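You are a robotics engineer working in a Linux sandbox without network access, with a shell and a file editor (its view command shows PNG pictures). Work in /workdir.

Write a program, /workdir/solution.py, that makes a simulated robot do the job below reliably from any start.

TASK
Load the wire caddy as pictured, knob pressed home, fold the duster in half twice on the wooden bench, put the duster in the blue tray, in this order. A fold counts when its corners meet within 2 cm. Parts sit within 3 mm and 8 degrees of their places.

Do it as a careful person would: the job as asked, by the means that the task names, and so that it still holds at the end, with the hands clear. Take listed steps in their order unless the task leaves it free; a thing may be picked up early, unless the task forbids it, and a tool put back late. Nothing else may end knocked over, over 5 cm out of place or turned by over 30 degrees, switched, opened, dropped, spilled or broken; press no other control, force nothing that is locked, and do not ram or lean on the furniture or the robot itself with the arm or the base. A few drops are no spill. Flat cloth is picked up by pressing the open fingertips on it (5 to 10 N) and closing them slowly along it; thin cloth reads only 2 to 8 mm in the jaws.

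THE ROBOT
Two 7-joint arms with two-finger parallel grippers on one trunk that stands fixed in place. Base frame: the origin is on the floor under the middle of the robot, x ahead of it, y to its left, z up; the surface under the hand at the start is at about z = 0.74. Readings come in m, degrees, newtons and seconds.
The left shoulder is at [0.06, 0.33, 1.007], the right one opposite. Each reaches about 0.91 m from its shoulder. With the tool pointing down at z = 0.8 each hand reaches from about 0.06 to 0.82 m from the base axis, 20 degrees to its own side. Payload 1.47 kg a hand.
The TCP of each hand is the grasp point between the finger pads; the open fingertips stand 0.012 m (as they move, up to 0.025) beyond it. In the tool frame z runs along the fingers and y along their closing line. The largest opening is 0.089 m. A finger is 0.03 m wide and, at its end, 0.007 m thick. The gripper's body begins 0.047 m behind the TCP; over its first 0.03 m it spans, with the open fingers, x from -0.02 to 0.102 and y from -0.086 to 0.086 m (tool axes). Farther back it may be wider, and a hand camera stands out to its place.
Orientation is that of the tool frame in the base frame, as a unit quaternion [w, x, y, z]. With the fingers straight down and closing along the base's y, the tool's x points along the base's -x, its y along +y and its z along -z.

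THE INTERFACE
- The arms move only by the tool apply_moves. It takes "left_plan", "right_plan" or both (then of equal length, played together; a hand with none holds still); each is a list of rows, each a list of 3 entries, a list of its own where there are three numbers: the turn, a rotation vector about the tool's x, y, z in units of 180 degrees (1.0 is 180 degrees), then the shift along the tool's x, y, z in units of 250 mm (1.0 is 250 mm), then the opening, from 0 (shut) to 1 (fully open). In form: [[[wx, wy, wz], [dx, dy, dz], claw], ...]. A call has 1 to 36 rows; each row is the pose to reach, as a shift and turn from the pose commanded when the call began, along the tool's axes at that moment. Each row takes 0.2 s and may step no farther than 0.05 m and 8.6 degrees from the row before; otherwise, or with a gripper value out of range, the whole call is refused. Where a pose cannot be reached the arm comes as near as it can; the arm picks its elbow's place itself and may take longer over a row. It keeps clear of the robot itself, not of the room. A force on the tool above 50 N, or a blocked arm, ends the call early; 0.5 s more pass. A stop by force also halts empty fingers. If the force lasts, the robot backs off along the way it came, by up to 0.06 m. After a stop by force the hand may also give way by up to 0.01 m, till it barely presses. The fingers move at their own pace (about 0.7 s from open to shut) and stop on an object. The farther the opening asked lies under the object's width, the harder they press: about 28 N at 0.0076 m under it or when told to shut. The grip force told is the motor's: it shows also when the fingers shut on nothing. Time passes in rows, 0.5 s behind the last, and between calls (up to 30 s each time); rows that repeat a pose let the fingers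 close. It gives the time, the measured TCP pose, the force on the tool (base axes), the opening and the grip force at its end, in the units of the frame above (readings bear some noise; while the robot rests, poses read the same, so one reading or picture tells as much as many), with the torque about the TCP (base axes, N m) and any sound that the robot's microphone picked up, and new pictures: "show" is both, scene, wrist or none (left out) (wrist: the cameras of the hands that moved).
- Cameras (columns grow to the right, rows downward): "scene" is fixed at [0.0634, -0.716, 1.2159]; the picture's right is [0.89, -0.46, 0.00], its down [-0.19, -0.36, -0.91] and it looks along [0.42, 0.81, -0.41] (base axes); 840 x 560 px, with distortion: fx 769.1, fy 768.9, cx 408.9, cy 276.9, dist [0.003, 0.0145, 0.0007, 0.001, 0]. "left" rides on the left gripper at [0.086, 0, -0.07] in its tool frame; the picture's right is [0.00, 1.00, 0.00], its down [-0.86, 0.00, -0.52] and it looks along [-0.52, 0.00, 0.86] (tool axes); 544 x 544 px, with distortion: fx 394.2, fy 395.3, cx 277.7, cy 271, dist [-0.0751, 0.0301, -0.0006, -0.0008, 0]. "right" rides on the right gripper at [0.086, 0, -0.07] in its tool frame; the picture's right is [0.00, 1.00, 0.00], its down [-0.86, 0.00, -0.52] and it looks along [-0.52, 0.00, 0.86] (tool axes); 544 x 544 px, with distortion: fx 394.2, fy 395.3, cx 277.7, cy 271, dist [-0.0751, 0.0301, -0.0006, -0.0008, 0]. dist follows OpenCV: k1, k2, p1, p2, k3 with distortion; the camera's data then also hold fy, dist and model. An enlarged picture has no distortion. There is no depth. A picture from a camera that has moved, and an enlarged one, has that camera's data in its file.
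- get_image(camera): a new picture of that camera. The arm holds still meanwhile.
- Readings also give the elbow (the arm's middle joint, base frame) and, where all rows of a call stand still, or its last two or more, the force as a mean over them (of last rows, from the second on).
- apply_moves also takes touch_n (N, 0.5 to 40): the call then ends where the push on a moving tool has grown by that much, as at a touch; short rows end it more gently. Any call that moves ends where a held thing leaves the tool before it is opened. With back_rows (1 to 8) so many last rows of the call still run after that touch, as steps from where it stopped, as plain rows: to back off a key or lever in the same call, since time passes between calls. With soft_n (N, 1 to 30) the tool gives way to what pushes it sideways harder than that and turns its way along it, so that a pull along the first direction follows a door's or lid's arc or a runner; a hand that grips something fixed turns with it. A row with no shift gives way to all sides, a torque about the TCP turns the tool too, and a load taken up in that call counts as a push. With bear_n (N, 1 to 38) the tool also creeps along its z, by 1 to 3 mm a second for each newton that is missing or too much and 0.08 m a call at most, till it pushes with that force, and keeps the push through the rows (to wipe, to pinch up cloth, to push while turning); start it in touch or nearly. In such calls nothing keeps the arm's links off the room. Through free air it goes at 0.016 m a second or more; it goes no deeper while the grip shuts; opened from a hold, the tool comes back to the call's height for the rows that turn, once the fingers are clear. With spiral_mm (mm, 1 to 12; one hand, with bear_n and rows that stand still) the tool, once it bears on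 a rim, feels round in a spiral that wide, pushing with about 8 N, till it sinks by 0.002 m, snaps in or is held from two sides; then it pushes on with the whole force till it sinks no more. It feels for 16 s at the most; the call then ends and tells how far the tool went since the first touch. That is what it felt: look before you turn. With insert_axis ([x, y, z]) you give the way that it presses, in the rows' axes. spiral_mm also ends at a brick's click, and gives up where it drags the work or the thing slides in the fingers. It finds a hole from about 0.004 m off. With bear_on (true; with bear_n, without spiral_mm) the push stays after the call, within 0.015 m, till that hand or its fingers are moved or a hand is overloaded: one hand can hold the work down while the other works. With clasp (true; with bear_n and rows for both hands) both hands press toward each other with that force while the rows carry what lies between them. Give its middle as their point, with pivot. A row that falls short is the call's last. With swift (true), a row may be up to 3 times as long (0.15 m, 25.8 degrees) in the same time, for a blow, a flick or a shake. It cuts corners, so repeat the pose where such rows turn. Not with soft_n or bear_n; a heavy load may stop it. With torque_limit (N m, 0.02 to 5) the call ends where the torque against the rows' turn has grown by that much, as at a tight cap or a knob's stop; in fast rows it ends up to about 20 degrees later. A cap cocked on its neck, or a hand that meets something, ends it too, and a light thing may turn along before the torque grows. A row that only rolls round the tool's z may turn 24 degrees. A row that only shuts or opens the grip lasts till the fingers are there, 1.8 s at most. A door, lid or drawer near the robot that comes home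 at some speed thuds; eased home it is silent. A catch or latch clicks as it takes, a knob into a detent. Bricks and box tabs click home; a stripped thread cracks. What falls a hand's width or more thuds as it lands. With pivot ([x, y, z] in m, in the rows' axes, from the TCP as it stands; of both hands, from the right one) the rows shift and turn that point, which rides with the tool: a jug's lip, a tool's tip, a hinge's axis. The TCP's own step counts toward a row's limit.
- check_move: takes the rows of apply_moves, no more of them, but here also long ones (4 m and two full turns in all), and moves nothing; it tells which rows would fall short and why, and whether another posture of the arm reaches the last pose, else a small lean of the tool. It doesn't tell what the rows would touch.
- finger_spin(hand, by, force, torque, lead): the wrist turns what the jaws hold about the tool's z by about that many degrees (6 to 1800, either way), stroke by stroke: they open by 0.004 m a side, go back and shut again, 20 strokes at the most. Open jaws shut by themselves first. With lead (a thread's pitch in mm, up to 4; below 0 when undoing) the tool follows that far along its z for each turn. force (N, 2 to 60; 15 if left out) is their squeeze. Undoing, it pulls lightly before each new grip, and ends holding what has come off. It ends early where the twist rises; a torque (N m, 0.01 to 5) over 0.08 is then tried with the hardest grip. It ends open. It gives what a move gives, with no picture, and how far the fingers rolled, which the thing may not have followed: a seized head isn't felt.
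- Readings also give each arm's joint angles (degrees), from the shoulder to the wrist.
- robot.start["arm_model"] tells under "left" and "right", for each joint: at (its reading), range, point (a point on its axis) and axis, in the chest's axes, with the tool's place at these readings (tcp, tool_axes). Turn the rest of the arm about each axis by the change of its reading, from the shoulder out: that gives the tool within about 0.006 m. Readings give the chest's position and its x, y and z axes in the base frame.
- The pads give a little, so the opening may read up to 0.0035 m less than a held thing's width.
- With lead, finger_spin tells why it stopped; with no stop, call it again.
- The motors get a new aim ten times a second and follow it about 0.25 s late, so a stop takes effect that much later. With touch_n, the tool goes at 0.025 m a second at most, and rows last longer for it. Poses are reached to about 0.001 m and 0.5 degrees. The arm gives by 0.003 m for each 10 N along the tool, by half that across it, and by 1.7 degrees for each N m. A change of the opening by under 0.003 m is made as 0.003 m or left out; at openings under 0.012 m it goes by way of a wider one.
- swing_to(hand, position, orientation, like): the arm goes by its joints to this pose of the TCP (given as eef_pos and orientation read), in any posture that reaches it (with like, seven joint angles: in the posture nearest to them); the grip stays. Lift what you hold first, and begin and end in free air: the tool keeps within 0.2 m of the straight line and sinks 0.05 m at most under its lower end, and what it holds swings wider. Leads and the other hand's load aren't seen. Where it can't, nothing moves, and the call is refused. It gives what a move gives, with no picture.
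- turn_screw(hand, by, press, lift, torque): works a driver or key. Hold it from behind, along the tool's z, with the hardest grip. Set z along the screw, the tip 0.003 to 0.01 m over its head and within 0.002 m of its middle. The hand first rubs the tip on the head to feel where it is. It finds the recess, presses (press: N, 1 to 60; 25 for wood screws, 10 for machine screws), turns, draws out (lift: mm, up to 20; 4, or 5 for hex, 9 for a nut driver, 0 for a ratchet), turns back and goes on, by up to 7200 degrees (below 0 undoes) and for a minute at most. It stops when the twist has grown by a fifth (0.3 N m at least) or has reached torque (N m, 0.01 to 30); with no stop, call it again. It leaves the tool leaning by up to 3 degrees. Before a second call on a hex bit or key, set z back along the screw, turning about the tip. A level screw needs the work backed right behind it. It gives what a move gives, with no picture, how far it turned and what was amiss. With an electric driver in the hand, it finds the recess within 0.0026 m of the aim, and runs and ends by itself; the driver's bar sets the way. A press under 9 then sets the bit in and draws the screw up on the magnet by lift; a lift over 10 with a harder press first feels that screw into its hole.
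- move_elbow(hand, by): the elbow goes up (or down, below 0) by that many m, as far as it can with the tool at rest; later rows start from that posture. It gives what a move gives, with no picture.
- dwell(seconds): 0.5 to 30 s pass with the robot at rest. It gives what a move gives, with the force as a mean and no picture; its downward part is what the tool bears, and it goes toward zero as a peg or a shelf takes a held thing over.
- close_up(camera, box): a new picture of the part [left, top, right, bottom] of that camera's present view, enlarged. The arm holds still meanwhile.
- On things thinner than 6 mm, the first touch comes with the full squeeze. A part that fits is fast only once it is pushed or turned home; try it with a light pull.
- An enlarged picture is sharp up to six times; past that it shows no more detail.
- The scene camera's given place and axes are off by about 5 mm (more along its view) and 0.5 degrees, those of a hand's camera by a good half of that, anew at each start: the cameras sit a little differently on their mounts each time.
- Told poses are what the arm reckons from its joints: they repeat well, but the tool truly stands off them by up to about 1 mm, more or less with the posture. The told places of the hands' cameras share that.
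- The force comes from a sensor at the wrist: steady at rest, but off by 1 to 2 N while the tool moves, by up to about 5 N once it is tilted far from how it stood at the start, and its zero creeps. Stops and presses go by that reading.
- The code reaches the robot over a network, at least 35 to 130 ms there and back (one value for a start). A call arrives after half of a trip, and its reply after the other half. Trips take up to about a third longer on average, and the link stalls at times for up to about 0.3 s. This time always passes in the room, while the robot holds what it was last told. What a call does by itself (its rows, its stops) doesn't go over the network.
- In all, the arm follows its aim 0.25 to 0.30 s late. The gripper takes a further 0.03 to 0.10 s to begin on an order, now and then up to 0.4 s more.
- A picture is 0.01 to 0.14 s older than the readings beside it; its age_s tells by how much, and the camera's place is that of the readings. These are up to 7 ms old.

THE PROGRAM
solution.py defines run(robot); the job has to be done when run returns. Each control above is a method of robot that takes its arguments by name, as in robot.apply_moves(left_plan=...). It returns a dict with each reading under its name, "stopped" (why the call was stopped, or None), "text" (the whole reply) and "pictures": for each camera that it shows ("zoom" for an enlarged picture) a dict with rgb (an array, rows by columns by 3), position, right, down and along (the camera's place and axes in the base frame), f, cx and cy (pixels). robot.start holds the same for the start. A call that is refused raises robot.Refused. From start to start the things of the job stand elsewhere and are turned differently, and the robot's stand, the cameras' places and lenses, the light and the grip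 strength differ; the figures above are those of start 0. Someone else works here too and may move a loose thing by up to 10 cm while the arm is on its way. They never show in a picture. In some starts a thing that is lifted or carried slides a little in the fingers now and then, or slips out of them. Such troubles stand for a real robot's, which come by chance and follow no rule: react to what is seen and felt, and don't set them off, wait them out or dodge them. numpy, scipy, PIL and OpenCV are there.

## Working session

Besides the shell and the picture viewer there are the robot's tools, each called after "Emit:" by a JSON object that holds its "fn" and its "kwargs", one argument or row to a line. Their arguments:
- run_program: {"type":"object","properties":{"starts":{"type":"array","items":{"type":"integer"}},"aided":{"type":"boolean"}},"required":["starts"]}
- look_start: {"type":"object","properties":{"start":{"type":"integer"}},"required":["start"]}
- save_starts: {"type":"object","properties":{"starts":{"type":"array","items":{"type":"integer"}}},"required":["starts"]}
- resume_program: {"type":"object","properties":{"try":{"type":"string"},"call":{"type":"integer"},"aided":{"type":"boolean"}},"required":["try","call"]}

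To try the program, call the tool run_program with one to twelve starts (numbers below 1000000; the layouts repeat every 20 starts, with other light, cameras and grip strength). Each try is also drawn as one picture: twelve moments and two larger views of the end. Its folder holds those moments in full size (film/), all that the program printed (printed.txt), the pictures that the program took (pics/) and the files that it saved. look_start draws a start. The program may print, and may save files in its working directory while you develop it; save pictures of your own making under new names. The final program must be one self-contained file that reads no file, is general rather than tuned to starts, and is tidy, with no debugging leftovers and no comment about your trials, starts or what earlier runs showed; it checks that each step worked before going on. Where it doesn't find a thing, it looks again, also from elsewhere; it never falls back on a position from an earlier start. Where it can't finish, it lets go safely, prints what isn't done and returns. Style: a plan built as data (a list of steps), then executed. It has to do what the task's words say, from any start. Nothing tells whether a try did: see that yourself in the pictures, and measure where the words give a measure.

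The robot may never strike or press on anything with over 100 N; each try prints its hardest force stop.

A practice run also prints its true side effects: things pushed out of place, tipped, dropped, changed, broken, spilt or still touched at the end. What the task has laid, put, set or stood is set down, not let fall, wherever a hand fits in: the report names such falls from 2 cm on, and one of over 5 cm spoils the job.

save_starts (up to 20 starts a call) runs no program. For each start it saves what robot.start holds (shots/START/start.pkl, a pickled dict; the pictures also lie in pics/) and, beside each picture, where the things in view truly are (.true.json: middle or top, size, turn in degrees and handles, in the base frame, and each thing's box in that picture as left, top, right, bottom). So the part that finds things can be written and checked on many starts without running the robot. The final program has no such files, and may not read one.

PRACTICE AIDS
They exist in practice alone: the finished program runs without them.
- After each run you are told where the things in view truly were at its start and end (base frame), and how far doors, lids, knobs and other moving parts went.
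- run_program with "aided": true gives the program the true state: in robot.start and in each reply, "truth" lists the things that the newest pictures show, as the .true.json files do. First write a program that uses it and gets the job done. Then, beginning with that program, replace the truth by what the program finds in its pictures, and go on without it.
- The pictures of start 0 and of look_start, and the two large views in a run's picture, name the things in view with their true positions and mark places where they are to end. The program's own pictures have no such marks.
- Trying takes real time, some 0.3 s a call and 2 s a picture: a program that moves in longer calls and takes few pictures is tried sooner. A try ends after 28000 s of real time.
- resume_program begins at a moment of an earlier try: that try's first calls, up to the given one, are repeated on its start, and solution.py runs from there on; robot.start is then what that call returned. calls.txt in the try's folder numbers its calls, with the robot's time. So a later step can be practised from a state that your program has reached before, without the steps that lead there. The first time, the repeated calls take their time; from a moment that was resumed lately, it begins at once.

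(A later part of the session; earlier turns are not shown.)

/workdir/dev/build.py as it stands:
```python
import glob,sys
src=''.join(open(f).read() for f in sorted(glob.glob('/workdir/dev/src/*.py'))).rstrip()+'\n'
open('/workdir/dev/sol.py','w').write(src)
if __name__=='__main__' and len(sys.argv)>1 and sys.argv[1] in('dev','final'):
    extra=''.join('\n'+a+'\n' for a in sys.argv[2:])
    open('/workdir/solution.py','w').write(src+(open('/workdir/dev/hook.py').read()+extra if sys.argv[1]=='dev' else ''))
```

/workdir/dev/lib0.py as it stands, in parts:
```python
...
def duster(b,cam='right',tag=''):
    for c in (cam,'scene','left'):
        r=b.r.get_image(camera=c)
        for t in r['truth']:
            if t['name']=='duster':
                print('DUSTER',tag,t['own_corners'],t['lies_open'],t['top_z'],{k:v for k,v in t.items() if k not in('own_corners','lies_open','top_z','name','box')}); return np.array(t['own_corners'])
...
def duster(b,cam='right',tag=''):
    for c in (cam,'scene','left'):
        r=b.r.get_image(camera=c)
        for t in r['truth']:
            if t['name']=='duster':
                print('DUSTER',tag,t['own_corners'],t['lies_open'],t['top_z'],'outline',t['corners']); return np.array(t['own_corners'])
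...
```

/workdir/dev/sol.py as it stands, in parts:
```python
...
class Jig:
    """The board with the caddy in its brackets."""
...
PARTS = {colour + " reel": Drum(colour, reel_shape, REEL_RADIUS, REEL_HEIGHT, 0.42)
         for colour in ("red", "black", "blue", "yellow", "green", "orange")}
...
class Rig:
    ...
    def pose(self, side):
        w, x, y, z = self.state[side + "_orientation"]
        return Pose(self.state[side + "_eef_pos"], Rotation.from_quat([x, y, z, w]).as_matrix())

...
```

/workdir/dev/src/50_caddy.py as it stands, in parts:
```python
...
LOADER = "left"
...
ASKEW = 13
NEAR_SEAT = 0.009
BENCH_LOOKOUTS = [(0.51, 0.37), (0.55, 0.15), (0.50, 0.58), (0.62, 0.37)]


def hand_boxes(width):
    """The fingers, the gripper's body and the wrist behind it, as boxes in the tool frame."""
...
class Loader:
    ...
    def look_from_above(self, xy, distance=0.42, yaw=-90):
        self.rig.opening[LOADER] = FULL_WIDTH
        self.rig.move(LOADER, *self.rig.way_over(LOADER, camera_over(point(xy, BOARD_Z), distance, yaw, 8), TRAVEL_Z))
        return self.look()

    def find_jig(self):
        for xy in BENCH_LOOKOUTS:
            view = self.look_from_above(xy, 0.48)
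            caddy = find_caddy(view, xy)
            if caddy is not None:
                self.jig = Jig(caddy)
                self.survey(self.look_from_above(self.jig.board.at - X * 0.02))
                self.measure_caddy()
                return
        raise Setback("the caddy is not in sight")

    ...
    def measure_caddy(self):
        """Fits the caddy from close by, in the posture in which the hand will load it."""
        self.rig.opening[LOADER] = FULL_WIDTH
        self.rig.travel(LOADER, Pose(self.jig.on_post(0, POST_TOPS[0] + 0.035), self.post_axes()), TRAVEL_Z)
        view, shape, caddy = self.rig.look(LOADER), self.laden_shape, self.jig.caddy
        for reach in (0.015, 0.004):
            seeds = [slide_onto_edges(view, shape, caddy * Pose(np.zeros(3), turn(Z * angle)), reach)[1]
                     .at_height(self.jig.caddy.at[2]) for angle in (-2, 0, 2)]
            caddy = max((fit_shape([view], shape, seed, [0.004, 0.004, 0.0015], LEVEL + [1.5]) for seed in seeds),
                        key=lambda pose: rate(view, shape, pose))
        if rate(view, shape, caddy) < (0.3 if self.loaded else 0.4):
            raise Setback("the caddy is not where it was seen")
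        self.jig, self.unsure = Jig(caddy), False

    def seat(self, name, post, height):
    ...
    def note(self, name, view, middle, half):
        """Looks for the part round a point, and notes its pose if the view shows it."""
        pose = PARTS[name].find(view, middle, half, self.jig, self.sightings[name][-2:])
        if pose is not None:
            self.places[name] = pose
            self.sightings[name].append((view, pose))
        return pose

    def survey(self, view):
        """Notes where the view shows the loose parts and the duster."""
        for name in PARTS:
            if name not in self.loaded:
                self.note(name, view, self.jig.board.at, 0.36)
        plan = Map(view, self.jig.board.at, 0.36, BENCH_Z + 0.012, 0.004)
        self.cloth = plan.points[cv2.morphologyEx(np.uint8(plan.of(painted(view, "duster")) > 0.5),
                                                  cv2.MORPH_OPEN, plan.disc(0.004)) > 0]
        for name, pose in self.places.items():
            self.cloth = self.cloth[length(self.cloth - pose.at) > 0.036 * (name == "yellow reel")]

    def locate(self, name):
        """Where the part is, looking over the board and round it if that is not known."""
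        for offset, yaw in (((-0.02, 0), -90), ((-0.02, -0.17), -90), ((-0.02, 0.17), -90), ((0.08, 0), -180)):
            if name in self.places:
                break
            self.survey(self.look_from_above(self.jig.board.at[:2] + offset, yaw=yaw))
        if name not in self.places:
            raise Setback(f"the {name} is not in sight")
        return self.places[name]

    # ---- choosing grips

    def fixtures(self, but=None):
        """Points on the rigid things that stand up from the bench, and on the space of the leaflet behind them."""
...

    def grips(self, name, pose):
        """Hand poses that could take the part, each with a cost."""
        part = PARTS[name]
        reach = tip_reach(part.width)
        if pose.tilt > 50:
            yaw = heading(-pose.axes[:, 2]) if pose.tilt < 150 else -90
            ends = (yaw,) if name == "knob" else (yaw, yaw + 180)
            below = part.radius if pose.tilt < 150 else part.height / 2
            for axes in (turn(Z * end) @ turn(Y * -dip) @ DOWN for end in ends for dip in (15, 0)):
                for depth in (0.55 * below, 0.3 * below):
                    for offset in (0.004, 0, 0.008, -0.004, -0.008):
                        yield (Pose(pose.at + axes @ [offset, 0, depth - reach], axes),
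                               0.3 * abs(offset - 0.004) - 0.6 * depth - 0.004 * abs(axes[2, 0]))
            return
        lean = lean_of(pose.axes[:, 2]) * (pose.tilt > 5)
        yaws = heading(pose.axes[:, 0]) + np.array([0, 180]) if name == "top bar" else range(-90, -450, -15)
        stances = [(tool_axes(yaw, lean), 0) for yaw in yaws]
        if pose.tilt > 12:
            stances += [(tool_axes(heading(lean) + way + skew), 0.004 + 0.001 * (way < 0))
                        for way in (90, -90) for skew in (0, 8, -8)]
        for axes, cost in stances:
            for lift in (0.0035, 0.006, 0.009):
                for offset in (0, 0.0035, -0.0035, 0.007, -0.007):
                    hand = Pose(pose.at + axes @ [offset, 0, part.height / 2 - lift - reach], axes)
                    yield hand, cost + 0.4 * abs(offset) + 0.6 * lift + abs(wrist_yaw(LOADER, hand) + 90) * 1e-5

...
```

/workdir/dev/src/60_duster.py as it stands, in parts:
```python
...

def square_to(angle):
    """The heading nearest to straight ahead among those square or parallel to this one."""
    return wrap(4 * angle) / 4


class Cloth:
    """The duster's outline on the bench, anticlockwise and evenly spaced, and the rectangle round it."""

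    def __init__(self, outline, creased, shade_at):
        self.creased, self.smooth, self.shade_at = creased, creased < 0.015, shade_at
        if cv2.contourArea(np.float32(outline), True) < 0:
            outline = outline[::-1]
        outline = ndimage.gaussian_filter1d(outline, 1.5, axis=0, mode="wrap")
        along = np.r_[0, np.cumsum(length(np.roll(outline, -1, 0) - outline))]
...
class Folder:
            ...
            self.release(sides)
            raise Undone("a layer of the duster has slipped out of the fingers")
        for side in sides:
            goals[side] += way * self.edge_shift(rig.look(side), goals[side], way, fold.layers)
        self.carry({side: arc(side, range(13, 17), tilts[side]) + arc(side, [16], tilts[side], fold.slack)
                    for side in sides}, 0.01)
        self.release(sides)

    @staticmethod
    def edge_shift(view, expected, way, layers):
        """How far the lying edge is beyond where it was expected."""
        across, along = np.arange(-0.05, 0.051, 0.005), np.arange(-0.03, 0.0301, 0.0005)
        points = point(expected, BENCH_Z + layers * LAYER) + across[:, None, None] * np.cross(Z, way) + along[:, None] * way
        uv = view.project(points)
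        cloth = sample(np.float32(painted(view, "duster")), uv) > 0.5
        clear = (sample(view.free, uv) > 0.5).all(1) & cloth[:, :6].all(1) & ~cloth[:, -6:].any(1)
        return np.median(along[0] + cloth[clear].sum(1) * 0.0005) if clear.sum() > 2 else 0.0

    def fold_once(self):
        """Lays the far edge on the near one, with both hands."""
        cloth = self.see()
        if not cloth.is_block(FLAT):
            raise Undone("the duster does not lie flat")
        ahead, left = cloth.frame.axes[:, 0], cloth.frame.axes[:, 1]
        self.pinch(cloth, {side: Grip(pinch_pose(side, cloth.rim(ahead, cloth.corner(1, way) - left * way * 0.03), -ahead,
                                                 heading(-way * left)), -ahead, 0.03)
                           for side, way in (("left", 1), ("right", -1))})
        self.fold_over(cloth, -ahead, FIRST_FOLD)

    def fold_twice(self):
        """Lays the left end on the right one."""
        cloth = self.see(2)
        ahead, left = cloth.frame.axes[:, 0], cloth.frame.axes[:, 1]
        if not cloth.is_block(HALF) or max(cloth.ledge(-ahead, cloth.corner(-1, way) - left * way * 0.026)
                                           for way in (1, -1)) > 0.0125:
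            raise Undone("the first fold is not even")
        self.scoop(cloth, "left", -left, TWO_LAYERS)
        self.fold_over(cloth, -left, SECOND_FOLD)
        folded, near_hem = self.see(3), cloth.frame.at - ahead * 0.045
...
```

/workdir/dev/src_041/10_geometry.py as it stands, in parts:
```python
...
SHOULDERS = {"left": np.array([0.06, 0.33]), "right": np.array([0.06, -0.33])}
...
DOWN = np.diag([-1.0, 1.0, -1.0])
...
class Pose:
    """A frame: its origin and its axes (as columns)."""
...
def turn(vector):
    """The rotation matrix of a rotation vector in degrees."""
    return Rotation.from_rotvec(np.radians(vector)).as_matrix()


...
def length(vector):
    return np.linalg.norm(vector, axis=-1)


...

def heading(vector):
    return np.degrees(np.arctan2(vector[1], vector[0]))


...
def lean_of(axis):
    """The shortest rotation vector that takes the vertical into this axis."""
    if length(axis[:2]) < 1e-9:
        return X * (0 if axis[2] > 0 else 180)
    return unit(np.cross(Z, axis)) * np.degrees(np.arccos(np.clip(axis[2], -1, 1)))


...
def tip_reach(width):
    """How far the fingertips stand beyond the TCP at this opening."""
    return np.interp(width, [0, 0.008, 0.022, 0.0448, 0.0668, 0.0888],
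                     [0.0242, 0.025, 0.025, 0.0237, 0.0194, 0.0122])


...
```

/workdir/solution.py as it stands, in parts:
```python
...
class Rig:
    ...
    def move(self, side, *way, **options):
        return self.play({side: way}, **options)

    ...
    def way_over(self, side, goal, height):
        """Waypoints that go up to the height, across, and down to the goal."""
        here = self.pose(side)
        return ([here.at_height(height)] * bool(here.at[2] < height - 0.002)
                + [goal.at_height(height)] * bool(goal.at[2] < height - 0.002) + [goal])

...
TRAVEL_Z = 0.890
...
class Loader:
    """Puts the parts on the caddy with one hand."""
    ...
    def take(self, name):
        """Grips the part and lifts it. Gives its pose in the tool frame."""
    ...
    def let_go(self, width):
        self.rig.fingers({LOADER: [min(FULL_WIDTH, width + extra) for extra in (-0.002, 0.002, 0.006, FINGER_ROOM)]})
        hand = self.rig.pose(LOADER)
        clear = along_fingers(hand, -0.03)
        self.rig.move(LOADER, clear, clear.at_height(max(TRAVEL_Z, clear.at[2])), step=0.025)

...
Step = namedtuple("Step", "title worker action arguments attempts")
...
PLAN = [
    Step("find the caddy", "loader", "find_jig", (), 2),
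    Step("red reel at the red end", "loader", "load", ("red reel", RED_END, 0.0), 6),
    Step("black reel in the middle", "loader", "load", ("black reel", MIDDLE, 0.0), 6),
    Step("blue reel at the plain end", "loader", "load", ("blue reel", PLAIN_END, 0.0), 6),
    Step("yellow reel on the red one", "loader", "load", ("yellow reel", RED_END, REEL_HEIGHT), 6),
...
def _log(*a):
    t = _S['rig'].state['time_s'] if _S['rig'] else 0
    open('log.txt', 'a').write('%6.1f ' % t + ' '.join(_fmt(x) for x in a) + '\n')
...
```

```bash
cd /workdir/dev; python3 - <<'E'
p='src/50_caddy.py'; s=open(p).read()
def rep(a,b):
    global s
    assert s.count(a)==1,(s.count(a),a)
    s=s.replace(a,b)
rep('''NEAR_SEAT = 0.009
''','''NEAR_SEAT = 0.009
UPRIGHT_REACH = 0.70
''')
rep('''(0.62, 0.37)]
''','''(0.62, 0.37)]
PART_LOOKOUTS = [(-0.02, -0.17, -90), (-0.02, 0.17, -90), (0.08, 0.0, -180), (0.20, 0.12, -180), (0.0, -0.40, -180),
                 (0.0, 0.38, -90)]
''')
rep('''        self.jig, self.unsure = Jig(caddy), False
''','''        if not self.loaded or length((Jig(caddy).posts - self.jig.posts)[:, :2]).max() > 0.002:
            self.jig = Jig(caddy)
        self.unsure = False
''')
rep("self.survey(self.look_from_above(self.jig.board.at - X * 0.02))","self.survey()")
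rep('''    def survey(self, view):
        """Notes where the view shows the loose parts and the duster."""
''','''    def survey(self):
        """Looks over the board, and notes where the loose parts and the duster are."""
        view = self.look_from_above(self.jig.board.at - X * 0.02)
''')
rep('''        for offset, yaw in (((-0.02, 0), -90), ((-0.02, -0.17), -90), ((-0.02, 0.17), -90), ((0.08, 0), -180)):
            if name in self.places:
                break
            self.survey(self.look_from_above(self.jig.board.at[:2] + offset, yaw=yaw))
''','''        if name not in self.places:
            self.survey()
        for x, y, yaw in PART_LOOKOUTS:
            if name not in self.places:
                middle = self.jig.board.at + [x, y, 0]
                self.note(name, self.look_from_above(middle, yaw=yaw), middle, 0.33)
''')
a=s.index('    def grips(self'); b=s.index('        lean = lean_of(pose.axes[:, 2]) * (pose.tilt > 5)')
s=s[:a]+'''    @staticmethod
    def low_grips(part, pose, yaws, slants):
        """Hand poses whose fingertips go just past the part's middle, each with a cost."""
        below = part.radius if 50 < pose.tilt < 150 else part.height / 2
        for yaw, slant, depth in product(yaws, slants, (0.55 * below, 0.3 * below)):
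            axes = turn(Z * yaw) @ turn(Y * slant) @ DOWN
            for offset in (0.004, 0, 0.008, -0.004, -0.008):
                yield (Pose(pose.at + axes @ [offset, 0, depth - tip_reach(part.width)], axes),
                       0.3 * abs(offset - 0.004) - 0.6 * depth + 0.004 * axes[2, 0])

    def grips(self, name, pose):
        """Hand poses that could take the part, each with a cost."""
        part, outward = PARTS[name], pose.at[:2] - SHOULDERS[LOADER]
        reach, yaw = tip_reach(part.width), heading(-pose.axes[:, 2]) if 50 < pose.tilt < 150 else None
        if length(outward) > UPRIGHT_REACH and name != "top bar":
            skew = 0 if yaw is None else square_to(yaw - heading(outward))
            yield from self.low_grips(part, pose, [heading(-outward) + skew], (25, 35, 45, 55))
            return
        if pose.tilt > 50:
            yaw = -90 if yaw is None else yaw
            yield from self.low_grips(part, pose, [yaw] if name == "knob" else [yaw, yaw + 180], (-15, 0))
            return
'''+s[b:]
open(p,'w').write(s)
p='src/60_duster.py'; s=open(p).read()
a=s.index('def square_to'); b=s.index('class Cloth')
sq=s[a:b]; s=s[:a]+s[b:]
open(p,'w').write(s)
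p='src/10_geometry.py'; s=open(p).read()
rep('def heading(vector):',sq+'def heading(vector):')
open(p,'w').write(s)
E
sed -n '/def low_grips/,/def best_grip/p' src/50_caddy.py
```

```text
    def low_grips(part, pose, yaws, slants):
        """Hand poses whose fingertips go just past the part's middle, each with a cost."""
        below = part.radius if 50 < pose.tilt < 150 else part.height / 2
        for yaw, slant, depth in product(yaws, slants, (0.55 * below, 0.3 * below)):
            axes = turn(Z * yaw) @ turn(Y * slant) @ DOWN
            for offset in (0.004, 0, 0.008, -0.004, -0.008):
                yield (Pose(pose.at + axes @ [offset, 0, depth - tip_reach(part.width)], axes),
                       0.3 * abs(offset - 0.004) - 0.6 * depth + 0.004 * axes[2, 0])

    def grips(self, name, pose):
        """Hand poses that could take the part, each with a cost."""
        part, outward = PARTS[name], pose.at[:2] - SHOULDERS[LOADER]
        reach, yaw = tip_reach(part.width), heading(-pose.axes[:, 2]) if 50 < pose.tilt < 150 else None
        if length(outward) > UPRIGHT_REACH and name != "top bar":
            skew = 0 if yaw is None else square_to(yaw - heading(outward))
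            yield from self.low_grips(part, pose, [heading(-outward) + skew], (25, 35, 45, 55))
            return
        if pose.tilt > 50:
            yaw = -90 if yaw is None else yaw
            yield from self.low_grips(part, pose, [yaw] if name == "knob" else [yaw, yaw + 180], (-15, 0))
            return
        lean = lean_of(pose.axes[:, 2]) * (pose.tilt > 5)
        yaws = heading(pose.axes[:, 0]) + np.array([0, 180]) if name == "top bar" else range(-90, -450, -15)
        stances = [(tool_axes(yaw, lean), 0) for yaw in yaws]
        if pose.tilt > 12:
            stances += [(tool_axes(heading(lean) + way + skew), 0.004 + 0.001 * (way < 0))
                        for way in (90, -90) for skew in (0, 8, -8)]
        for axes, cost in stances:
            for lift in (0.0035, 0.006, 0.009):
                for offset in (0, 0.0035, -0.0035, 0.007, -0.007):
                    hand = Pose(pose.at + axes @ [offset, 0, part.height / 2 - lift - reach], axes)
                    yield hand, cost + 0.4 * abs(offset) + 0.6 * lift + abs(wrist_yaw(LOADER, hand) + 90) * 1e-5

    def best_grip(self, name, pose):
```

```bash
cd /workdir/dev; cat > x_far.py <<'E'
def _far(self):
    rig = self.rig
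    rng = np.random.default_rng(int(abs(rig.robot.start['pictures']['left']['f']) * 1000))
    held = self.take('knob')
    y = self.jig.board.at[1] + rng.uniform(0.0, 0.09)
    r = rng.uniform(0.72, 0.84)
    at = np.array([0.06 + np.sqrt(r * r - (y - 0.33) ** 2), y, 0.768])
    yaw = heading(at[:2] - SHOULDERS['left']) + 180 + rng.uniform(-30, 30)
    axes = turn(Z * yaw) @ turn(Y * rng.uniform(45, 58)) @ DOWN
    hand = Pose(at - axes @ held.at, axes)
    rig.move('left', *rig.way_over('left', hand, TRAVEL_Z))
    _log('FAR', at, r)
    self.let_go(0.02)
Loader.far = _far
PLAN[:] = [PLAN[0], PLAN[1], PLAN[2], PLAN[3], PLAN[4], PLAN[5], PLAN[6], PLAN[7], Step('far', 'loader', 'far', (), 3), PLAN[8], PLAN[9]]
E
python3 build.py dev "$(cat x_far.py)"; python3 -c "import ast;ast.parse(open('/workdir/solution.py').read())"
```

```text
(no output)
```

Emit:
{"fn": "run_program", "kwargs": {
  "starts": [282,300,303,305,308,311,312,314,319,327],
  "aided": true
}}

```text
start 282: the program ran to its end; ended at 289 s after 154 calls; force stops 1, the hardest at 50 N; side effects: none; picture: runs/043_start282/film.png
truly, at the start (base frame, m): wire reel middle [0.493, 0.552, 0.763], turned 86.0 degrees; wire reel middle [0.492, 0.314, 0.763], turned -177.0 degrees; wire reel middle [0.428, 0.529, 0.763], turned -90.0 degrees; wire reel middle [0.508, 0.445, 0.763], turned -90.0 degrees; wire reel middle [0.383, 0.305, 0.76], turned 54.0 degrees; wire reel middle [0.433, 0.409, 0.763], turned 26.0 degrees; top bar middle [0.569, 0.467, 0.758], turned -90.0 degrees; knob middle [0.564, 0.361, 0.759], turned -54.0 degrees; duster middle [0.56, 0.151, 0.758], its own corners [[0.5, 0.165, 0.743], [0.542, 0.083, 0.743], [0.653, 0.069, 0.743], [0.581, 0.3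, 0.746]], 44% lying open; wooden bench top [0.745, 0.165, 0.74], turned -90.0 degrees; blue tray top [0.508, -0.216, 0.744], turned -90.0 degrees; wire caddy board middle [0.54, 0.445, 0.748], turned -90.0 degrees; wire caddy middle [0.645, 0.445, 0.793], turned -90.0 degrees; red plug middle [0.619, 0.626, 0.746], turned -1.0 degrees; red plug middle [0.661, 0.626, 0.746], turned -179.0 degrees
truly, at the end (base frame, m): wire reel middle [0.644, 0.51, 0.775], turned 100.0 degrees; wire reel middle [0.644, 0.444, 0.775], turned 177.0 degrees; wire reel middle [0.644, 0.379, 0.775], turned -90.0 degrees; wire reel middle [0.644, 0.511, 0.799], turned -91.0 degrees; wire reel middle [0.645, 0.444, 0.799], turned 83.0 degrees; wire reel middle [0.645, 0.379, 0.799], turned 26.0 degrees; top bar middle [0.644, 0.445, 0.818], turned -90.0 degrees; knob middle [0.783, 0.457, 0.748], turned 104.0 degrees; duster middle [0.56, 0.151, 0.758], its own corners [[0.5, 0.165, 0.743], [0.542, 0.083, 0.743], [0.653, 0.069, 0.743], [0.581, 0.3, 0.746]], 44% lying open; wooden bench top [0.745, 0.165, 0.74], turned -90.0 degrees; blue tray top [0.508, -0.216, 0.744], turned -90.0 degrees; wire caddy middle [0.644, 0.444, 0.793], turned -90.0 degrees; wire caddy board middle [0.54, 0.445, 0.748], turned -90.0 degrees; black plug middle [0.694, 0.626, 0.746], turned -1.0 degrees; black plug middle [0.736, 0.626, 0.746], turned -179.0 degrees; red plug middle [0.661, 0.626, 0.746], turned -179.0 degrees
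Stopped, because the left hand does not reach [0.73 0.45 0.8 ]. Not done: knob on the middle post; knob pressed home.

start 300: the program ran to its end; ended at 260 s after 147 calls; force stops 0; side effects: none; picture: runs/043_start300/film.png
truly, at the start (base frame, m): wire reel middle [0.408, 0.529, 0.763], turned -90.0 degrees; wire reel middle [0.424, 0.344, 0.763], turned -171.0 degrees; wire reel middle [0.281, 0.517, 0.76], turned -162.0 degrees; wire reel middle [0.398, 0.469, 0.763], turned -7.0 degrees; wire reel middle [0.321, 0.338, 0.763], turned 103.0 degrees; wire reel middle [0.328, 0.445, 0.763], turned -90.0 degrees; top bar middle [0.469, 0.467, 0.758], turned -90.0 degrees; knob middle [0.355, 0.397, 0.759], turned -98.0 degrees; duster middle [0.46, 0.151, 0.758], its own corners [[0.4, 0.165, 0.743], [0.442, 0.083, 0.743], [0.553, 0.069, 0.743], [0.481, 0.3, 0.746]], 44% lying open; wooden bench top [0.645, 0.165, 0.74], turned -90.0 degrees; blue tray top [0.39, -0.197, 0.744], turned -88.0 degrees; wire caddy board middle [0.44, 0.445, 0.748], turned -90.0 degrees; wire caddy leaflet middle [0.726, 0.152, 0.873], turned -89.0 degrees; wire caddy middle [0.545, 0.445, 0.793], turned -90.0 degrees; blue tray middle [0.39, -0.197, 0.752], turned -88.0 degrees; red plug middle [0.519, 0.626, 0.746], turned -1.0 degrees
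truly, at the end (base frame, m): wire reel middle [0.544, 0.512, 0.775], turned -90.0 degrees; wire reel middle [0.545, 0.445, 0.775], turned -171.0 degrees; wire reel middle [0.544, 0.38, 0.775], turned -89.0 degrees; wire reel middle [0.545, 0.511, 0.799], turned -10.0 degrees; wire reel middle [0.545, 0.446, 0.799], turned 102.0 degrees; wire reel middle [0.545, 0.38, 0.799], turned -90.0 degrees; top bar middle [0.545, 0.446, 0.818], turned -90.0 degrees; knob middle [0.813, 0.483, 0.748], turned -172.0 degrees; duster middle [0.46, 0.151, 0.758], its own corners [[0.4, 0.165, 0.743], [0.442, 0.083, 0.743], [0.553, 0.069, 0.743], [0.481, 0.3, 0.746]], 44% lying open; wooden bench top [0.645, 0.165, 0.74], turned -90.0 degrees; blue tray top [0.39, -0.197, 0.744], turned -88.0 degrees; wire caddy middle [0.545, 0.446, 0.793], turned -90.0 degrees; wire caddy board middle [0.44, 0.445, 0.748], turned -90.0 degrees; red plug middle [0.561, 0.626, 0.746], turned -179.0 degrees; red plug middle [0.519, 0.626, 0.746], turned -1.0 degrees; black plug middle [0.594, 0.626, 0.746], turned -1.0 degrees
Stopped, because [0.75 0.23 0.82] is too far for the left hand. Not done: knob on the middle post; knob pressed home.

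start 303: the program ran to its end; ended at 380 s after 192 calls; force stops 0; side effects: none; picture: runs/043_start303/film.png
truly, at the start (base frame, m): wire reel middle [0.463, 0.492, 0.763], turned 175.0 degrees; wire reel middle [0.508, 0.311, 0.763], turned -90.0 degrees; wire reel middle [0.379, 0.515, 0.759], turned 121.0 degrees; wire reel middle [0.508, 0.395, 0.763], turned -90.0 degrees; wire reel middle [0.432, 0.283, 0.763], turned -178.0 degrees; wire reel middle [0.381, 0.372, 0.76], turned 90.0 degrees; top bar middle [0.569, 0.417, 0.758], turned -90.0 degrees; knob middle [0.381, 0.433, 0.75], turned -89.0 degrees; duster middle [0.56, 0.101, 0.758], its own corners [[0.5, 0.115, 0.743], [0.542, 0.033, 0.743], [0.653, 0.019, 0.743], [0.581, 0.25, 0.746]], 44% lying open; wooden bench top [0.745, 0.115, 0.74], turned -90.0 degrees; blue tray top [0.481, -0.267, 0.744], turned -93.0 degrees; wire caddy board middle [0.54, 0.395, 0.748], turned -90.0 degrees; red plug middle [0.619, 0.576, 0.746], turned -1.0 degrees; wire caddy middle [0.645, 0.395, 0.793], turned -90.0 degrees; red plug middle [0.661, 0.576, 0.746], turned -179.0 degrees; red lead middle [0.64, 0.658, 0.743]
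truly, at the end (base frame, m): wire reel middle [0.645, 0.462, 0.775], turned 175.0 degrees; wire reel middle [0.645, 0.396, 0.775], turned -93.0 degrees; wire reel middle [0.647, 0.33, 0.775], turned -177.0 degrees; wire reel middle [0.646, 0.462, 0.799], turned -90.0 degrees; wire reel middle [0.646, 0.396, 0.799], turned -178.0 degrees; wire reel middle [0.645, 0.33, 0.799], turned 147.0 degrees; top bar middle [0.646, 0.395, 0.818], turned -90.0 degrees; knob middle [0.646, 0.396, 0.834], turned 5.0 degrees; duster middle [0.56, 0.101, 0.758], its own corners [[0.5, 0.115, 0.743], [0.542, 0.033, 0.743], [0.653, 0.019, 0.743], [0.581, 0.25, 0.746]], 44% lying open; wooden bench top [0.745, 0.115, 0.74], turned -90.0 degrees; blue tray top [0.481, -0.267, 0.744], turned -93.0 degrees; wire caddy middle [0.646, 0.396, 0.793], turned -90.0 degrees; wire caddy board middle [0.54, 0.395, 0.748], turned -90.0 degrees; red plug middle [0.661, 0.576, 0.746], turned -179.0 degrees; red plug middle [0.619, 0.576, 0.746], turned -1.0 degrees; blue plug middle [0.811, 0.576, 0.746], turned -179.0 degrees
The caddy is loaded, and the duster lies folded in the tray.

start 305: the program ran to its end; ended at 318 s after 181 calls; force stops 0; side effects: none; picture: runs/043_start305/film.png
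truly, at the start (base frame, m): wire reel middle [0.489, 0.395, 0.763], turned -171.0 degrees; wire reel middle [0.508, 0.211, 0.763], turned -90.0 degrees; wire reel middle [0.404, 0.44, 0.76], turned -73.0 degrees; wire reel middle [0.498, 0.294, 0.763], turned 123.0 degrees; wire reel middle [0.415, 0.181, 0.763], turned -24.0 degrees; wire reel middle [0.409, 0.292, 0.763], turned -76.0 degrees; top bar middle [0.569, 0.317, 0.758], turned -90.0 degrees; knob middle [0.534, 0.151, 0.748], turned -110.0 degrees; duster middle [0.56, 0.001, 0.758], its own corners [[0.5, 0.015, 0.743], [0.542, -0.067, 0.743], [0.654, -0.081, 0.743], [0.581, 0.15, 0.746]], 44% lying open; wooden bench top [0.745, 0.015, 0.74], turned -90.0 degrees; wire caddy board middle [0.54, 0.295, 0.748], turned -90.0 degrees; wire caddy middle [0.645, 0.295, 0.793], turned -90.0 degrees; wire caddy leaflet middle [0.821, 0.002, 0.873], turned -91.0 degrees; blue tray middle [0.494, -0.341, 0.752], turned -97.0 degrees; red plug middle [0.619, 0.476, 0.746], turned -1.0 degrees
truly, at the end (base frame, m): wire reel middle [0.646, 0.361, 0.775], turned -171.0 degrees; wire reel middle [0.646, 0.295, 0.775], turned -91.0 degrees; wire reel middle [0.646, 0.229, 0.775], turned -74.0 degrees; wire reel middle [0.646, 0.361, 0.799], turned 123.0 degrees; wire reel middle [0.646, 0.295, 0.799], turned -26.0 degrees; wire reel middle [0.646, 0.229, 0.799], turned -75.0 degrees; top bar middle [0.645, 0.295, 0.818], turned -90.0 degrees; knob middle [0.539, 0.295, 0.759], turned -120.0 degrees; duster middle [0.56, 0.001, 0.758], its own corners [[0.5, 0.015, 0.743], [0.542, -0.067, 0.743], [0.654, -0.081, 0.743], [0.581, 0.15, 0.746]], 44% lying open; wooden bench top [0.745, 0.015, 0.74], turned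 -90.0 degrees; blue tray top [0.494, -0.341, 0.744], turned -97.0 degrees; wire caddy middle [0.645, 0.295, 0.793], turned -90.0 degrees; wire caddy board middle [0.54, 0.295, 0.748], turned -90.0 degrees; red plug middle [0.619, 0.476, 0.746], turned -1.0 degrees; red plug middle [0.661, 0.476, 0.746], turned -179.0 degrees; black lead middle [0.715, 0.558, 0.743]
Stopped, because the left hand does not reach [0.64 0.3  0.87]. Not done: knob on the middle post; knob pressed home.

start 308: the program ran to its end; ended at 306 s after 155 calls; force stops 6, the hardest at 60 N; side effects: none; picture: runs/043_start308/film.png
truly, at the start (base frame, m): wire reel middle [0.434, 0.523, 0.763], turned 167.0 degrees; wire reel middle [0.458, 0.361, 0.763], turned -90.0 degrees; wire reel middle [0.361, 0.521, 0.763], turned -57.0 degrees; wire reel middle [0.417, 0.437, 0.763], turned 59.0 degrees; wire reel middle [0.351, 0.323, 0.763], turned -3.0 degrees; wire reel middle [0.346, 0.447, 0.763], turned 24.0 degrees; top bar middle [0.519, 0.467, 0.758], turned -90.0 degrees; knob middle [0.499, 0.3, 0.75], turned 0.0 degrees; duster middle [0.51, 0.151, 0.758], its own corners [[0.45, 0.165, 0.743], [0.492, 0.083, 0.743], [0.603, 0.069, 0.743], [0.531, 0.3, 0.746]], 44% lying open; wooden bench top [0.695, 0.165, 0.74], turned -90.0 degrees; wire caddy board middle [0.49, 0.445, 0.748], turned -90.0 degrees; wire caddy middle [0.595, 0.445, 0.793], turned -90.0 degrees; red plug middle [0.569, 0.626, 0.746], turned -1.0 degrees; wire caddy leaflet middle [0.756, 0.18, 0.873], turned -89.0 degrees; red plug middle [0.611, 0.626, 0.746], turned -179.0 degrees; black plug middle [0.644, 0.626, 0.746], turned -1.0 degrees
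truly, at the end (base frame, m): wire reel middle [0.595, 0.514, 0.775], turned 167.0 degrees; wire reel middle [0.595, 0.448, 0.775], turned -90.0 degrees; wire reel middle [0.595, 0.382, 0.775], turned -57.0 degrees; wire reel middle [0.595, 0.514, 0.799], turned 56.0 degrees; wire reel middle [0.596, 0.448, 0.799], turned -4.0 degrees; wire reel middle [0.595, 0.382, 0.799], turned 23.0 degrees; top bar middle [0.595, 0.447, 0.818], turned -90.0 degrees; knob middle [0.753, 0.455, 0.748], turned 172.0 degrees; duster middle [0.51, 0.151, 0.758], its own corners [[0.45, 0.165, 0.743], [0.492, 0.083, 0.743], [0.603, 0.069, 0.743], [0.531, 0.3, 0.746]], 44% lying open; wooden bench top [0.695, 0.165, 0.74], turned -90.0 degrees; blue tray top [0.442, -0.215, 0.744], turned -101.0 degrees; wire caddy middle [0.595, 0.447, 0.793], turned -90.0 degrees; wire caddy board middle [0.49, 0.446, 0.748], turned -90.0 degrees; blue plug middle [0.761, 0.626, 0.746], turned -179.0 degrees; yellow plug middle [0.794, 0.626, 0.746], turned -1.0 degrees; yellow plug middle [0.836, 0.626, 0.746], turned -179.0 degrees
Stopped, because the left hand does not reach [0.7  0.44 0.8 ]. Not done: knob on the middle post; knob pressed home.

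start 311: the program ran to its end; ended at 333 s after 177 calls; force stops 0; side effects: none; picture: runs/043_start311/film.png
truly, at the start (base frame, m): wire reel middle [0.508, 0.379, 0.763], turned -90.0 degrees; wire reel middle [0.508, 0.211, 0.763], turned -90.0 degrees; wire reel middle [0.428, 0.379, 0.763], turned -90.0 degrees; wire reel middle [0.508, 0.295, 0.763], turned -90.0 degrees; wire reel middle [0.415, 0.199, 0.763], turned -2.0 degrees; wire reel middle [0.382, 0.307, 0.76], turned -170.0 degrees; top bar middle [0.578, 0.361, 0.758], turned 99.0 degrees; knob middle [0.452, 0.265, 0.759], turned -135.0 degrees; duster middle [0.56, 0.001, 0.758], its own corners [[0.5, 0.015, 0.743], [0.542, -0.067, 0.743], [0.654, -0.081, 0.743], [0.581, 0.15, 0.746]], 44% lying open; wooden bench top [0.745, 0.015, 0.74], turned -90.0 degrees; blue tray top [0.484, -0.348, 0.744], turned -94.0 degrees; wire caddy board middle [0.54, 0.295, 0.748], turned -90.0 degrees; wire caddy leaflet middle [0.81, 0.015, 0.873], turned -90.0 degrees; wire caddy middle [0.645, 0.295, 0.793], turned -90.0 degrees; red plug middle [0.619, 0.476, 0.746], turned -1.0 degrees; red plug middle [0.661, 0.476, 0.746], turned -179.0 degrees
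truly, at the end (base frame, m): wire reel middle [0.647, 0.362, 0.775], turned -91.0 degrees; wire reel middle [0.647, 0.296, 0.775], turned -92.0 degrees; wire reel middle [0.646, 0.23, 0.775], turned -90.0 degrees; wire reel middle [0.647, 0.362, 0.799], turned -91.0 degrees; wire reel middle [0.646, 0.296, 0.799], turned -6.0 degrees; wire reel middle [0.646, 0.23, 0.799], turned -89.0 degrees; top bar middle [0.646, 0.296, 0.818], turned 90.0 degrees; knob middle [0.806, 0.325, 0.75], turned 98.0 degrees; duster middle [0.56, 0.001, 0.758], its own corners [[0.5, 0.015, 0.743], [0.542, -0.067, 0.743], [0.654, -0.081, 0.743], [0.581, 0.15, 0.746]], 44% lying open; wooden bench top [0.745, 0.015, 0.74], turned -90.0 degrees; blue tray top [0.484, -0.348, 0.744], turned -94.0 degrees; wire caddy middle [0.646, 0.296, 0.793], turned -90.0 degrees; black plug middle [0.694, 0.476, 0.746], turned -1.0 degrees; blue plug middle [0.769, 0.476, 0.746], turned -1.0 degrees; wire caddy board middle [0.541, 0.296, 0.748], turned -90.0 degrees; blue plug middle [0.811, 0.476, 0.746], turned -179.0 degrees
Stopped, because the left hand does not reach [0.74 0.32 0.8 ]. Not done: knob on the middle post; knob pressed home.

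start 312: the program ran to its end; ended at 394 s after 204 calls; force stops 0; side effects: none; picture: runs/043_start312/film.png
truly, at the start (base frame, m): wire reel middle [0.508, 0.479, 0.763], turned -90.0 degrees; wire reel middle [0.505, 0.331, 0.763], turned 25.0 degrees; wire reel middle [0.421, 0.525, 0.763], turned -60.0 degrees; wire reel middle [0.508, 0.395, 0.763], turned -90.0 degrees; wire reel middle [0.428, 0.311, 0.763], turned -90.0 degrees; wire reel middle [0.428, 0.395, 0.763], turned -90.0 degrees; top bar middle [0.569, 0.417, 0.758], turned -90.0 degrees; knob middle [0.365, 0.27, 0.75], turned 87.0 degrees; duster middle [0.56, 0.101, 0.758], its own corners [[0.5, 0.115, 0.743], [0.542, 0.033, 0.743], [0.653, 0.019, 0.743], [0.581, 0.25, 0.746]], 44% lying open; wooden bench top [0.745, 0.115, 0.74], turned -90.0 degrees; blue tray top [0.489, -0.25, 0.744], turned -94.0 degrees; wire caddy board middle [0.54, 0.395, 0.748], turned -90.0 degrees; blue tray middle [0.489, -0.25, 0.752], turned -94.0 degrees; wire caddy leaflet middle [0.808, 0.14, 0.873], turned -91.0 degrees; wire caddy middle [0.645, 0.395, 0.793], turned -90.0 degrees; red plug middle [0.619, 0.576, 0.746], turned -1.0 degrees
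truly, at the end (base frame, m): wire reel middle [0.646, 0.462, 0.775], turned -90.0 degrees; wire reel middle [0.646, 0.396, 0.775], turned 24.0 degrees; wire reel middle [0.645, 0.33, 0.775], turned 140.0 degrees; wire reel middle [0.646, 0.461, 0.799], turned -89.0 degrees; wire reel middle [0.646, 0.396, 0.799], turned -90.0 degrees; wire reel middle [0.646, 0.33, 0.799], turned -109.0 degrees; top bar middle [0.646, 0.396, 0.818], turned -90.0 degrees; knob middle [0.645, 0.396, 0.834], turned -164.0 degrees; duster middle [0.56, 0.101, 0.758], its own corners [[0.5, 0.115, 0.743], [0.542, 0.033, 0.743], [0.653, 0.019, 0.743], [0.581, 0.25, 0.746]], 44% lying open; wooden bench top [0.745, 0.115, 0.74], turned -90.0 degrees; blue tray top [0.489, -0.25, 0.744], turned -94.0 degrees; wire caddy middle [0.645, 0.396, 0.793], turned -90.0 degrees; wire caddy board middle [0.54, 0.395, 0.748], turned -90.0 degrees; blue plug middle [0.811, 0.576, 0.746], turned -179.0 degrees; red lead middle [0.64, 0.658, 0.743]; wire caddy leaflet middle [0.808, 0.14, 0.873], turned -91.0 degrees
The caddy is loaded, and the duster lies folded in the tray.

start 314: the program ran to its end; ended at 275 s after 160 calls; force stops 0; side effects: none; picture: runs/043_start314/film.png
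truly, at the start (base frame, m): wire reel middle [0.458, 0.429, 0.763], turned -90.0 degrees; wire reel middle [0.458, 0.261, 0.763], turned -90.0 degrees; wire reel middle [0.524, 0.225, 0.763], turned 174.0 degrees; wire reel middle [0.458, 0.345, 0.763], turned -90.0 degrees; wire reel middle [0.36, 0.247, 0.763], turned -124.0 degrees; wire reel middle [0.379, 0.396, 0.763], turned 151.0 degrees; top bar middle [0.519, 0.367, 0.758], turned -90.0 degrees; knob middle [0.472, 0.505, 0.75], turned 12.0 degrees; duster middle [0.51, 0.051, 0.758], its own corners [[0.45, 0.065, 0.743], [0.492, -0.017, 0.743], [0.603, -0.031, 0.743], [0.531, 0.2, 0.746]], 44% lying open; wooden bench top [0.695, 0.065, 0.74], turned -90.0 degrees; blue tray top [0.422, -0.309, 0.744], turned -90.0 degrees; wire caddy leaflet middle [0.763, 0.07, 0.873], turned -90.0 degrees; wire caddy board middle [0.49, 0.345, 0.748], turned -90.0 degrees; wire caddy middle [0.595, 0.345, 0.793], turned -90.0 degrees; blue tray middle [0.422, -0.309, 0.752], turned -90.0 degrees
truly, at the end (base frame, m): wire reel middle [0.596, 0.41, 0.778], turned -91.0 degrees; wire reel middle [0.595, 0.345, 0.778], turned -92.0 degrees; wire reel middle [0.595, 0.279, 0.778], turned 160.0 degrees; wire reel middle [0.593, 0.41, 0.802], turned -91.0 degrees; wire reel middle [0.593, 0.344, 0.802], turned -128.0 degrees; wire reel middle [0.594, 0.279, 0.802], turned 150.0 degrees; top bar middle [0.591, 0.344, 0.821], turned -90.0 degrees; duster middle [0.51, 0.051, 0.758], its own corners [[0.45, 0.065, 0.743], [0.492, -0.017, 0.743], [0.603, -0.031, 0.743], [0.531, 0.2, 0.746]], 44% lying open; wooden bench top [0.695, 0.065, 0.74], turned -90.0 degrees; blue tray top [0.422, -0.309, 0.744], turned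 -90.0 degrees; wire caddy middle [0.594, 0.345, 0.796], turned -90.0 degrees; wire caddy board middle [0.49, 0.345, 0.748], turned -90.0 degrees; wire caddy leaflet middle [0.763, 0.07, 0.873], turned -90.0 degrees; blue tray middle [0.422, -0.309, 0.752], turned -90.0 degrees
Stopped, because the caddy is not where it was seen. Not done: knob on the middle post; knob pressed home.

start 319: the program ran to its end; ended at 338 s after 185 calls; force stops 0; side effects: none; picture: runs/043_start319/film.png
truly, at the start (base frame, m): wire reel middle [0.508, 0.529, 0.763], turned -90.0 degrees; wire reel middle [0.494, 0.346, 0.763], turned -52.0 degrees; wire reel middle [0.404, 0.561, 0.763], turned -5.0 degrees; wire reel middle [0.48, 0.459, 0.763], turned 161.0 degrees; wire reel middle [0.427, 0.385, 0.763], turned 79.0 degrees; wire reel middle [0.399, 0.461, 0.763], turned 36.0 degrees; top bar middle [0.569, 0.467, 0.758], turned -90.0 degrees; knob middle [0.513, 0.603, 0.75], turned -1.0 degrees; duster middle [0.56, 0.151, 0.758], its own corners [[0.5, 0.165, 0.743], [0.542, 0.083, 0.743], [0.653, 0.069, 0.743], [0.581, 0.3, 0.746]], 44% lying open; wooden bench top [0.745, 0.165, 0.74], turned -90.0 degrees; blue tray top [0.49, -0.195, 0.744], turned -97.0 degrees; wire caddy board middle [0.54, 0.445, 0.748], turned -90.0 degrees; wire caddy middle [0.645, 0.445, 0.793], turned -90.0 degrees; red plug middle [0.619, 0.626, 0.746], turned -1.0 degrees; red plug middle [0.661, 0.626, 0.746], turned -179.0 degrees; blue tray middle [0.49, -0.195, 0.752], turned -97.0 degrees
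truly, at the end (base frame, m): wire reel middle [0.646, 0.512, 0.775], turned -90.0 degrees; wire reel middle [0.645, 0.445, 0.775], turned -57.0 degrees; wire reel middle [0.645, 0.38, 0.775], turned -7.0 degrees; wire reel middle [0.646, 0.512, 0.799], turned 162.0 degrees; wire reel middle [0.645, 0.445, 0.799], turned 63.0 degrees; wire reel middle [0.646, 0.379, 0.799], turned 36.0 degrees; top bar middle [0.645, 0.445, 0.818], turned -90.0 degrees; knob middle [0.747, 0.481, 0.75], turned 77.0 degrees; duster middle [0.56, 0.151, 0.758], its own corners [[0.5, 0.165, 0.743], [0.542, 0.083, 0.743], [0.653, 0.069, 0.743], [0.581, 0.3, 0.746]], 44% lying open; wooden bench top [0.745, 0.165, 0.74], turned -90.0 degrees; blue tray top [0.49, -0.195, 0.744], turned -97.0 degrees; wire caddy middle [0.645, 0.445, 0.793], turned -90.0 degrees; black plug middle [0.694, 0.626, 0.746], turned -1.0 degrees; black plug middle [0.736, 0.626, 0.746], turned -179.0 degrees; blue plug middle [0.769, 0.626, 0.746], turned -1.0 degrees; blue plug middle [0.811, 0.626, 0.746], turned -179.0 degrees
Stopped, because the fingers met something beside the knob. Not done: knob on the middle post; knob pressed home.

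start 327: the program ran to its end; ended at 290 s after 153 calls; force stops 1, the hardest at 50 N; side effects: none; picture: runs/043_start327/film.png
truly, at the start (base frame, m): wire reel middle [0.558, 0.529, 0.763], turned -90.0 degrees; wire reel middle [0.647, 0.298, 0.759], turned 176.0 degrees; wire reel middle [0.429, 0.582, 0.759], turned -40.0 degrees; wire reel middle [0.558, 0.445, 0.763], turned -90.0 degrees; wire reel middle [0.468, 0.299, 0.759], turned 143.0 degrees; wire reel middle [0.449, 0.454, 0.763], turned 35.0 degrees; top bar middle [0.619, 0.467, 0.758], turned -90.0 degrees; knob middle [0.529, 0.287, 0.75], turned 170.0 degrees; duster middle [0.61, 0.15, 0.758], its own corners [[0.55, 0.165, 0.743], [0.592, 0.083, 0.743], [0.704, 0.068, 0.743], [0.627, 0.282, 0.762]], 44% lying open; wooden bench top [0.795, 0.165, 0.74], turned -90.0 degrees; blue tray top [0.544, -0.212, 0.744], turned -94.0 degrees; wire caddy board middle [0.59, 0.445, 0.748], turned -90.0 degrees; blue tray middle [0.544, -0.212, 0.752], turned -94.0 degrees; wire caddy middle [0.695, 0.445, 0.793], turned -90.0 degrees; red plug middle [0.669, 0.626, 0.746], turned -1.0 degrees
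truly, at the end (base frame, m): wire reel middle [0.696, 0.511, 0.775], turned -95.0 degrees; wire reel middle [0.696, 0.445, 0.775], turned -169.0 degrees; wire reel middle [0.696, 0.378, 0.775], turned -99.0 degrees; wire reel middle [0.696, 0.51, 0.799], turned -111.0 degrees; wire reel middle [0.696, 0.445, 0.799], turned 141.0 degrees; wire reel middle [0.697, 0.379, 0.799], turned 34.0 degrees; top bar middle [0.696, 0.445, 0.818], turned -90.0 degrees; knob middle [0.757, 0.49, 0.748], turned 139.0 degrees; duster middle [0.61, 0.15, 0.758], its own corners [[0.55, 0.165, 0.743], [0.592, 0.083, 0.743], [0.704, 0.068, 0.743], [0.631, 0.297, 0.752]], 44% lying open; wooden bench top [0.795, 0.165, 0.74], turned -90.0 degrees; blue tray top [0.544, -0.212, 0.744], turned -94.0 degrees; wire caddy middle [0.696, 0.445, 0.793], turned -90.0 degrees; wire caddy board middle [0.59, 0.445, 0.748], turned -90.0 degrees; black plug middle [0.786, 0.626, 0.746], turned -179.0 degrees; blue plug middle [0.819, 0.626, 0.746], turned -1.0 degrees; blue plug middle [0.861, 0.626, 0.746], turned -179.0 degrees
Stopped, because the left hand does not reach [0.72 0.48 0.82]. Not done: knob on the middle post; knob pressed home.
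```

```bash
cd /workdir/dev; ls; wc -l src/*.py; ls /workdir/runs | tail -15
```

```text
ba.pkl
ba.py
build.py
cs.py
data.py
exp.py
exp_fold2.py
exp_fold2b.py
f2.py
f3.py
f4.py
f5.py
fing.pkl
fingers_fit.py
fingers_fit2.py
g1.py
g2.py
h1.py
hook.py
hv.py
k1.py
k2.py
k3.py
k4.py
k5.py
k6.py
knobs.pkl
knobs_r.pkl
lg.py
lib0.py
mv.py
pk.py
pv.py
qs.py
rs.py
sl.py
sm.py
sol.py
src
src_016
src_041
t1.py
t10.py
t11.py
t12.py
t13.py
t14.py
t15.py
t16.py
t17.py
t2.py
t3.py
t4.py
t5.py
t6.py
t7.py
t8.py
t9.py
v0.py
vw.py
x_e1.py
x_f2.py
x_far.py
x_m1.py
x_m2.py
x_m3.py
x_m4.py
x_m5.py
x_n1.py
x_r1.py
x_r2.py
x_s2.py
x_s3.py
x_scoop.py
x_t1.py
x_t2.py
x_t3.py
x_t3r.py
x_t4.py
zm.py
  156 src/10_geometry.py
  308 src/20_view.py
  223 src/30_find.py
  197 src/40_rig.py
  371 src/50_caddy.py
  543 src/60_duster.py
   60 src/70_run.py
 1858 total
042_start296
042_start297
042_start298
042_start299
042_start307
043_start282
043_start300
043_start303
043_start305
043_start308
043_start311
043_start312
043_start314
043_start319
043_start327
```

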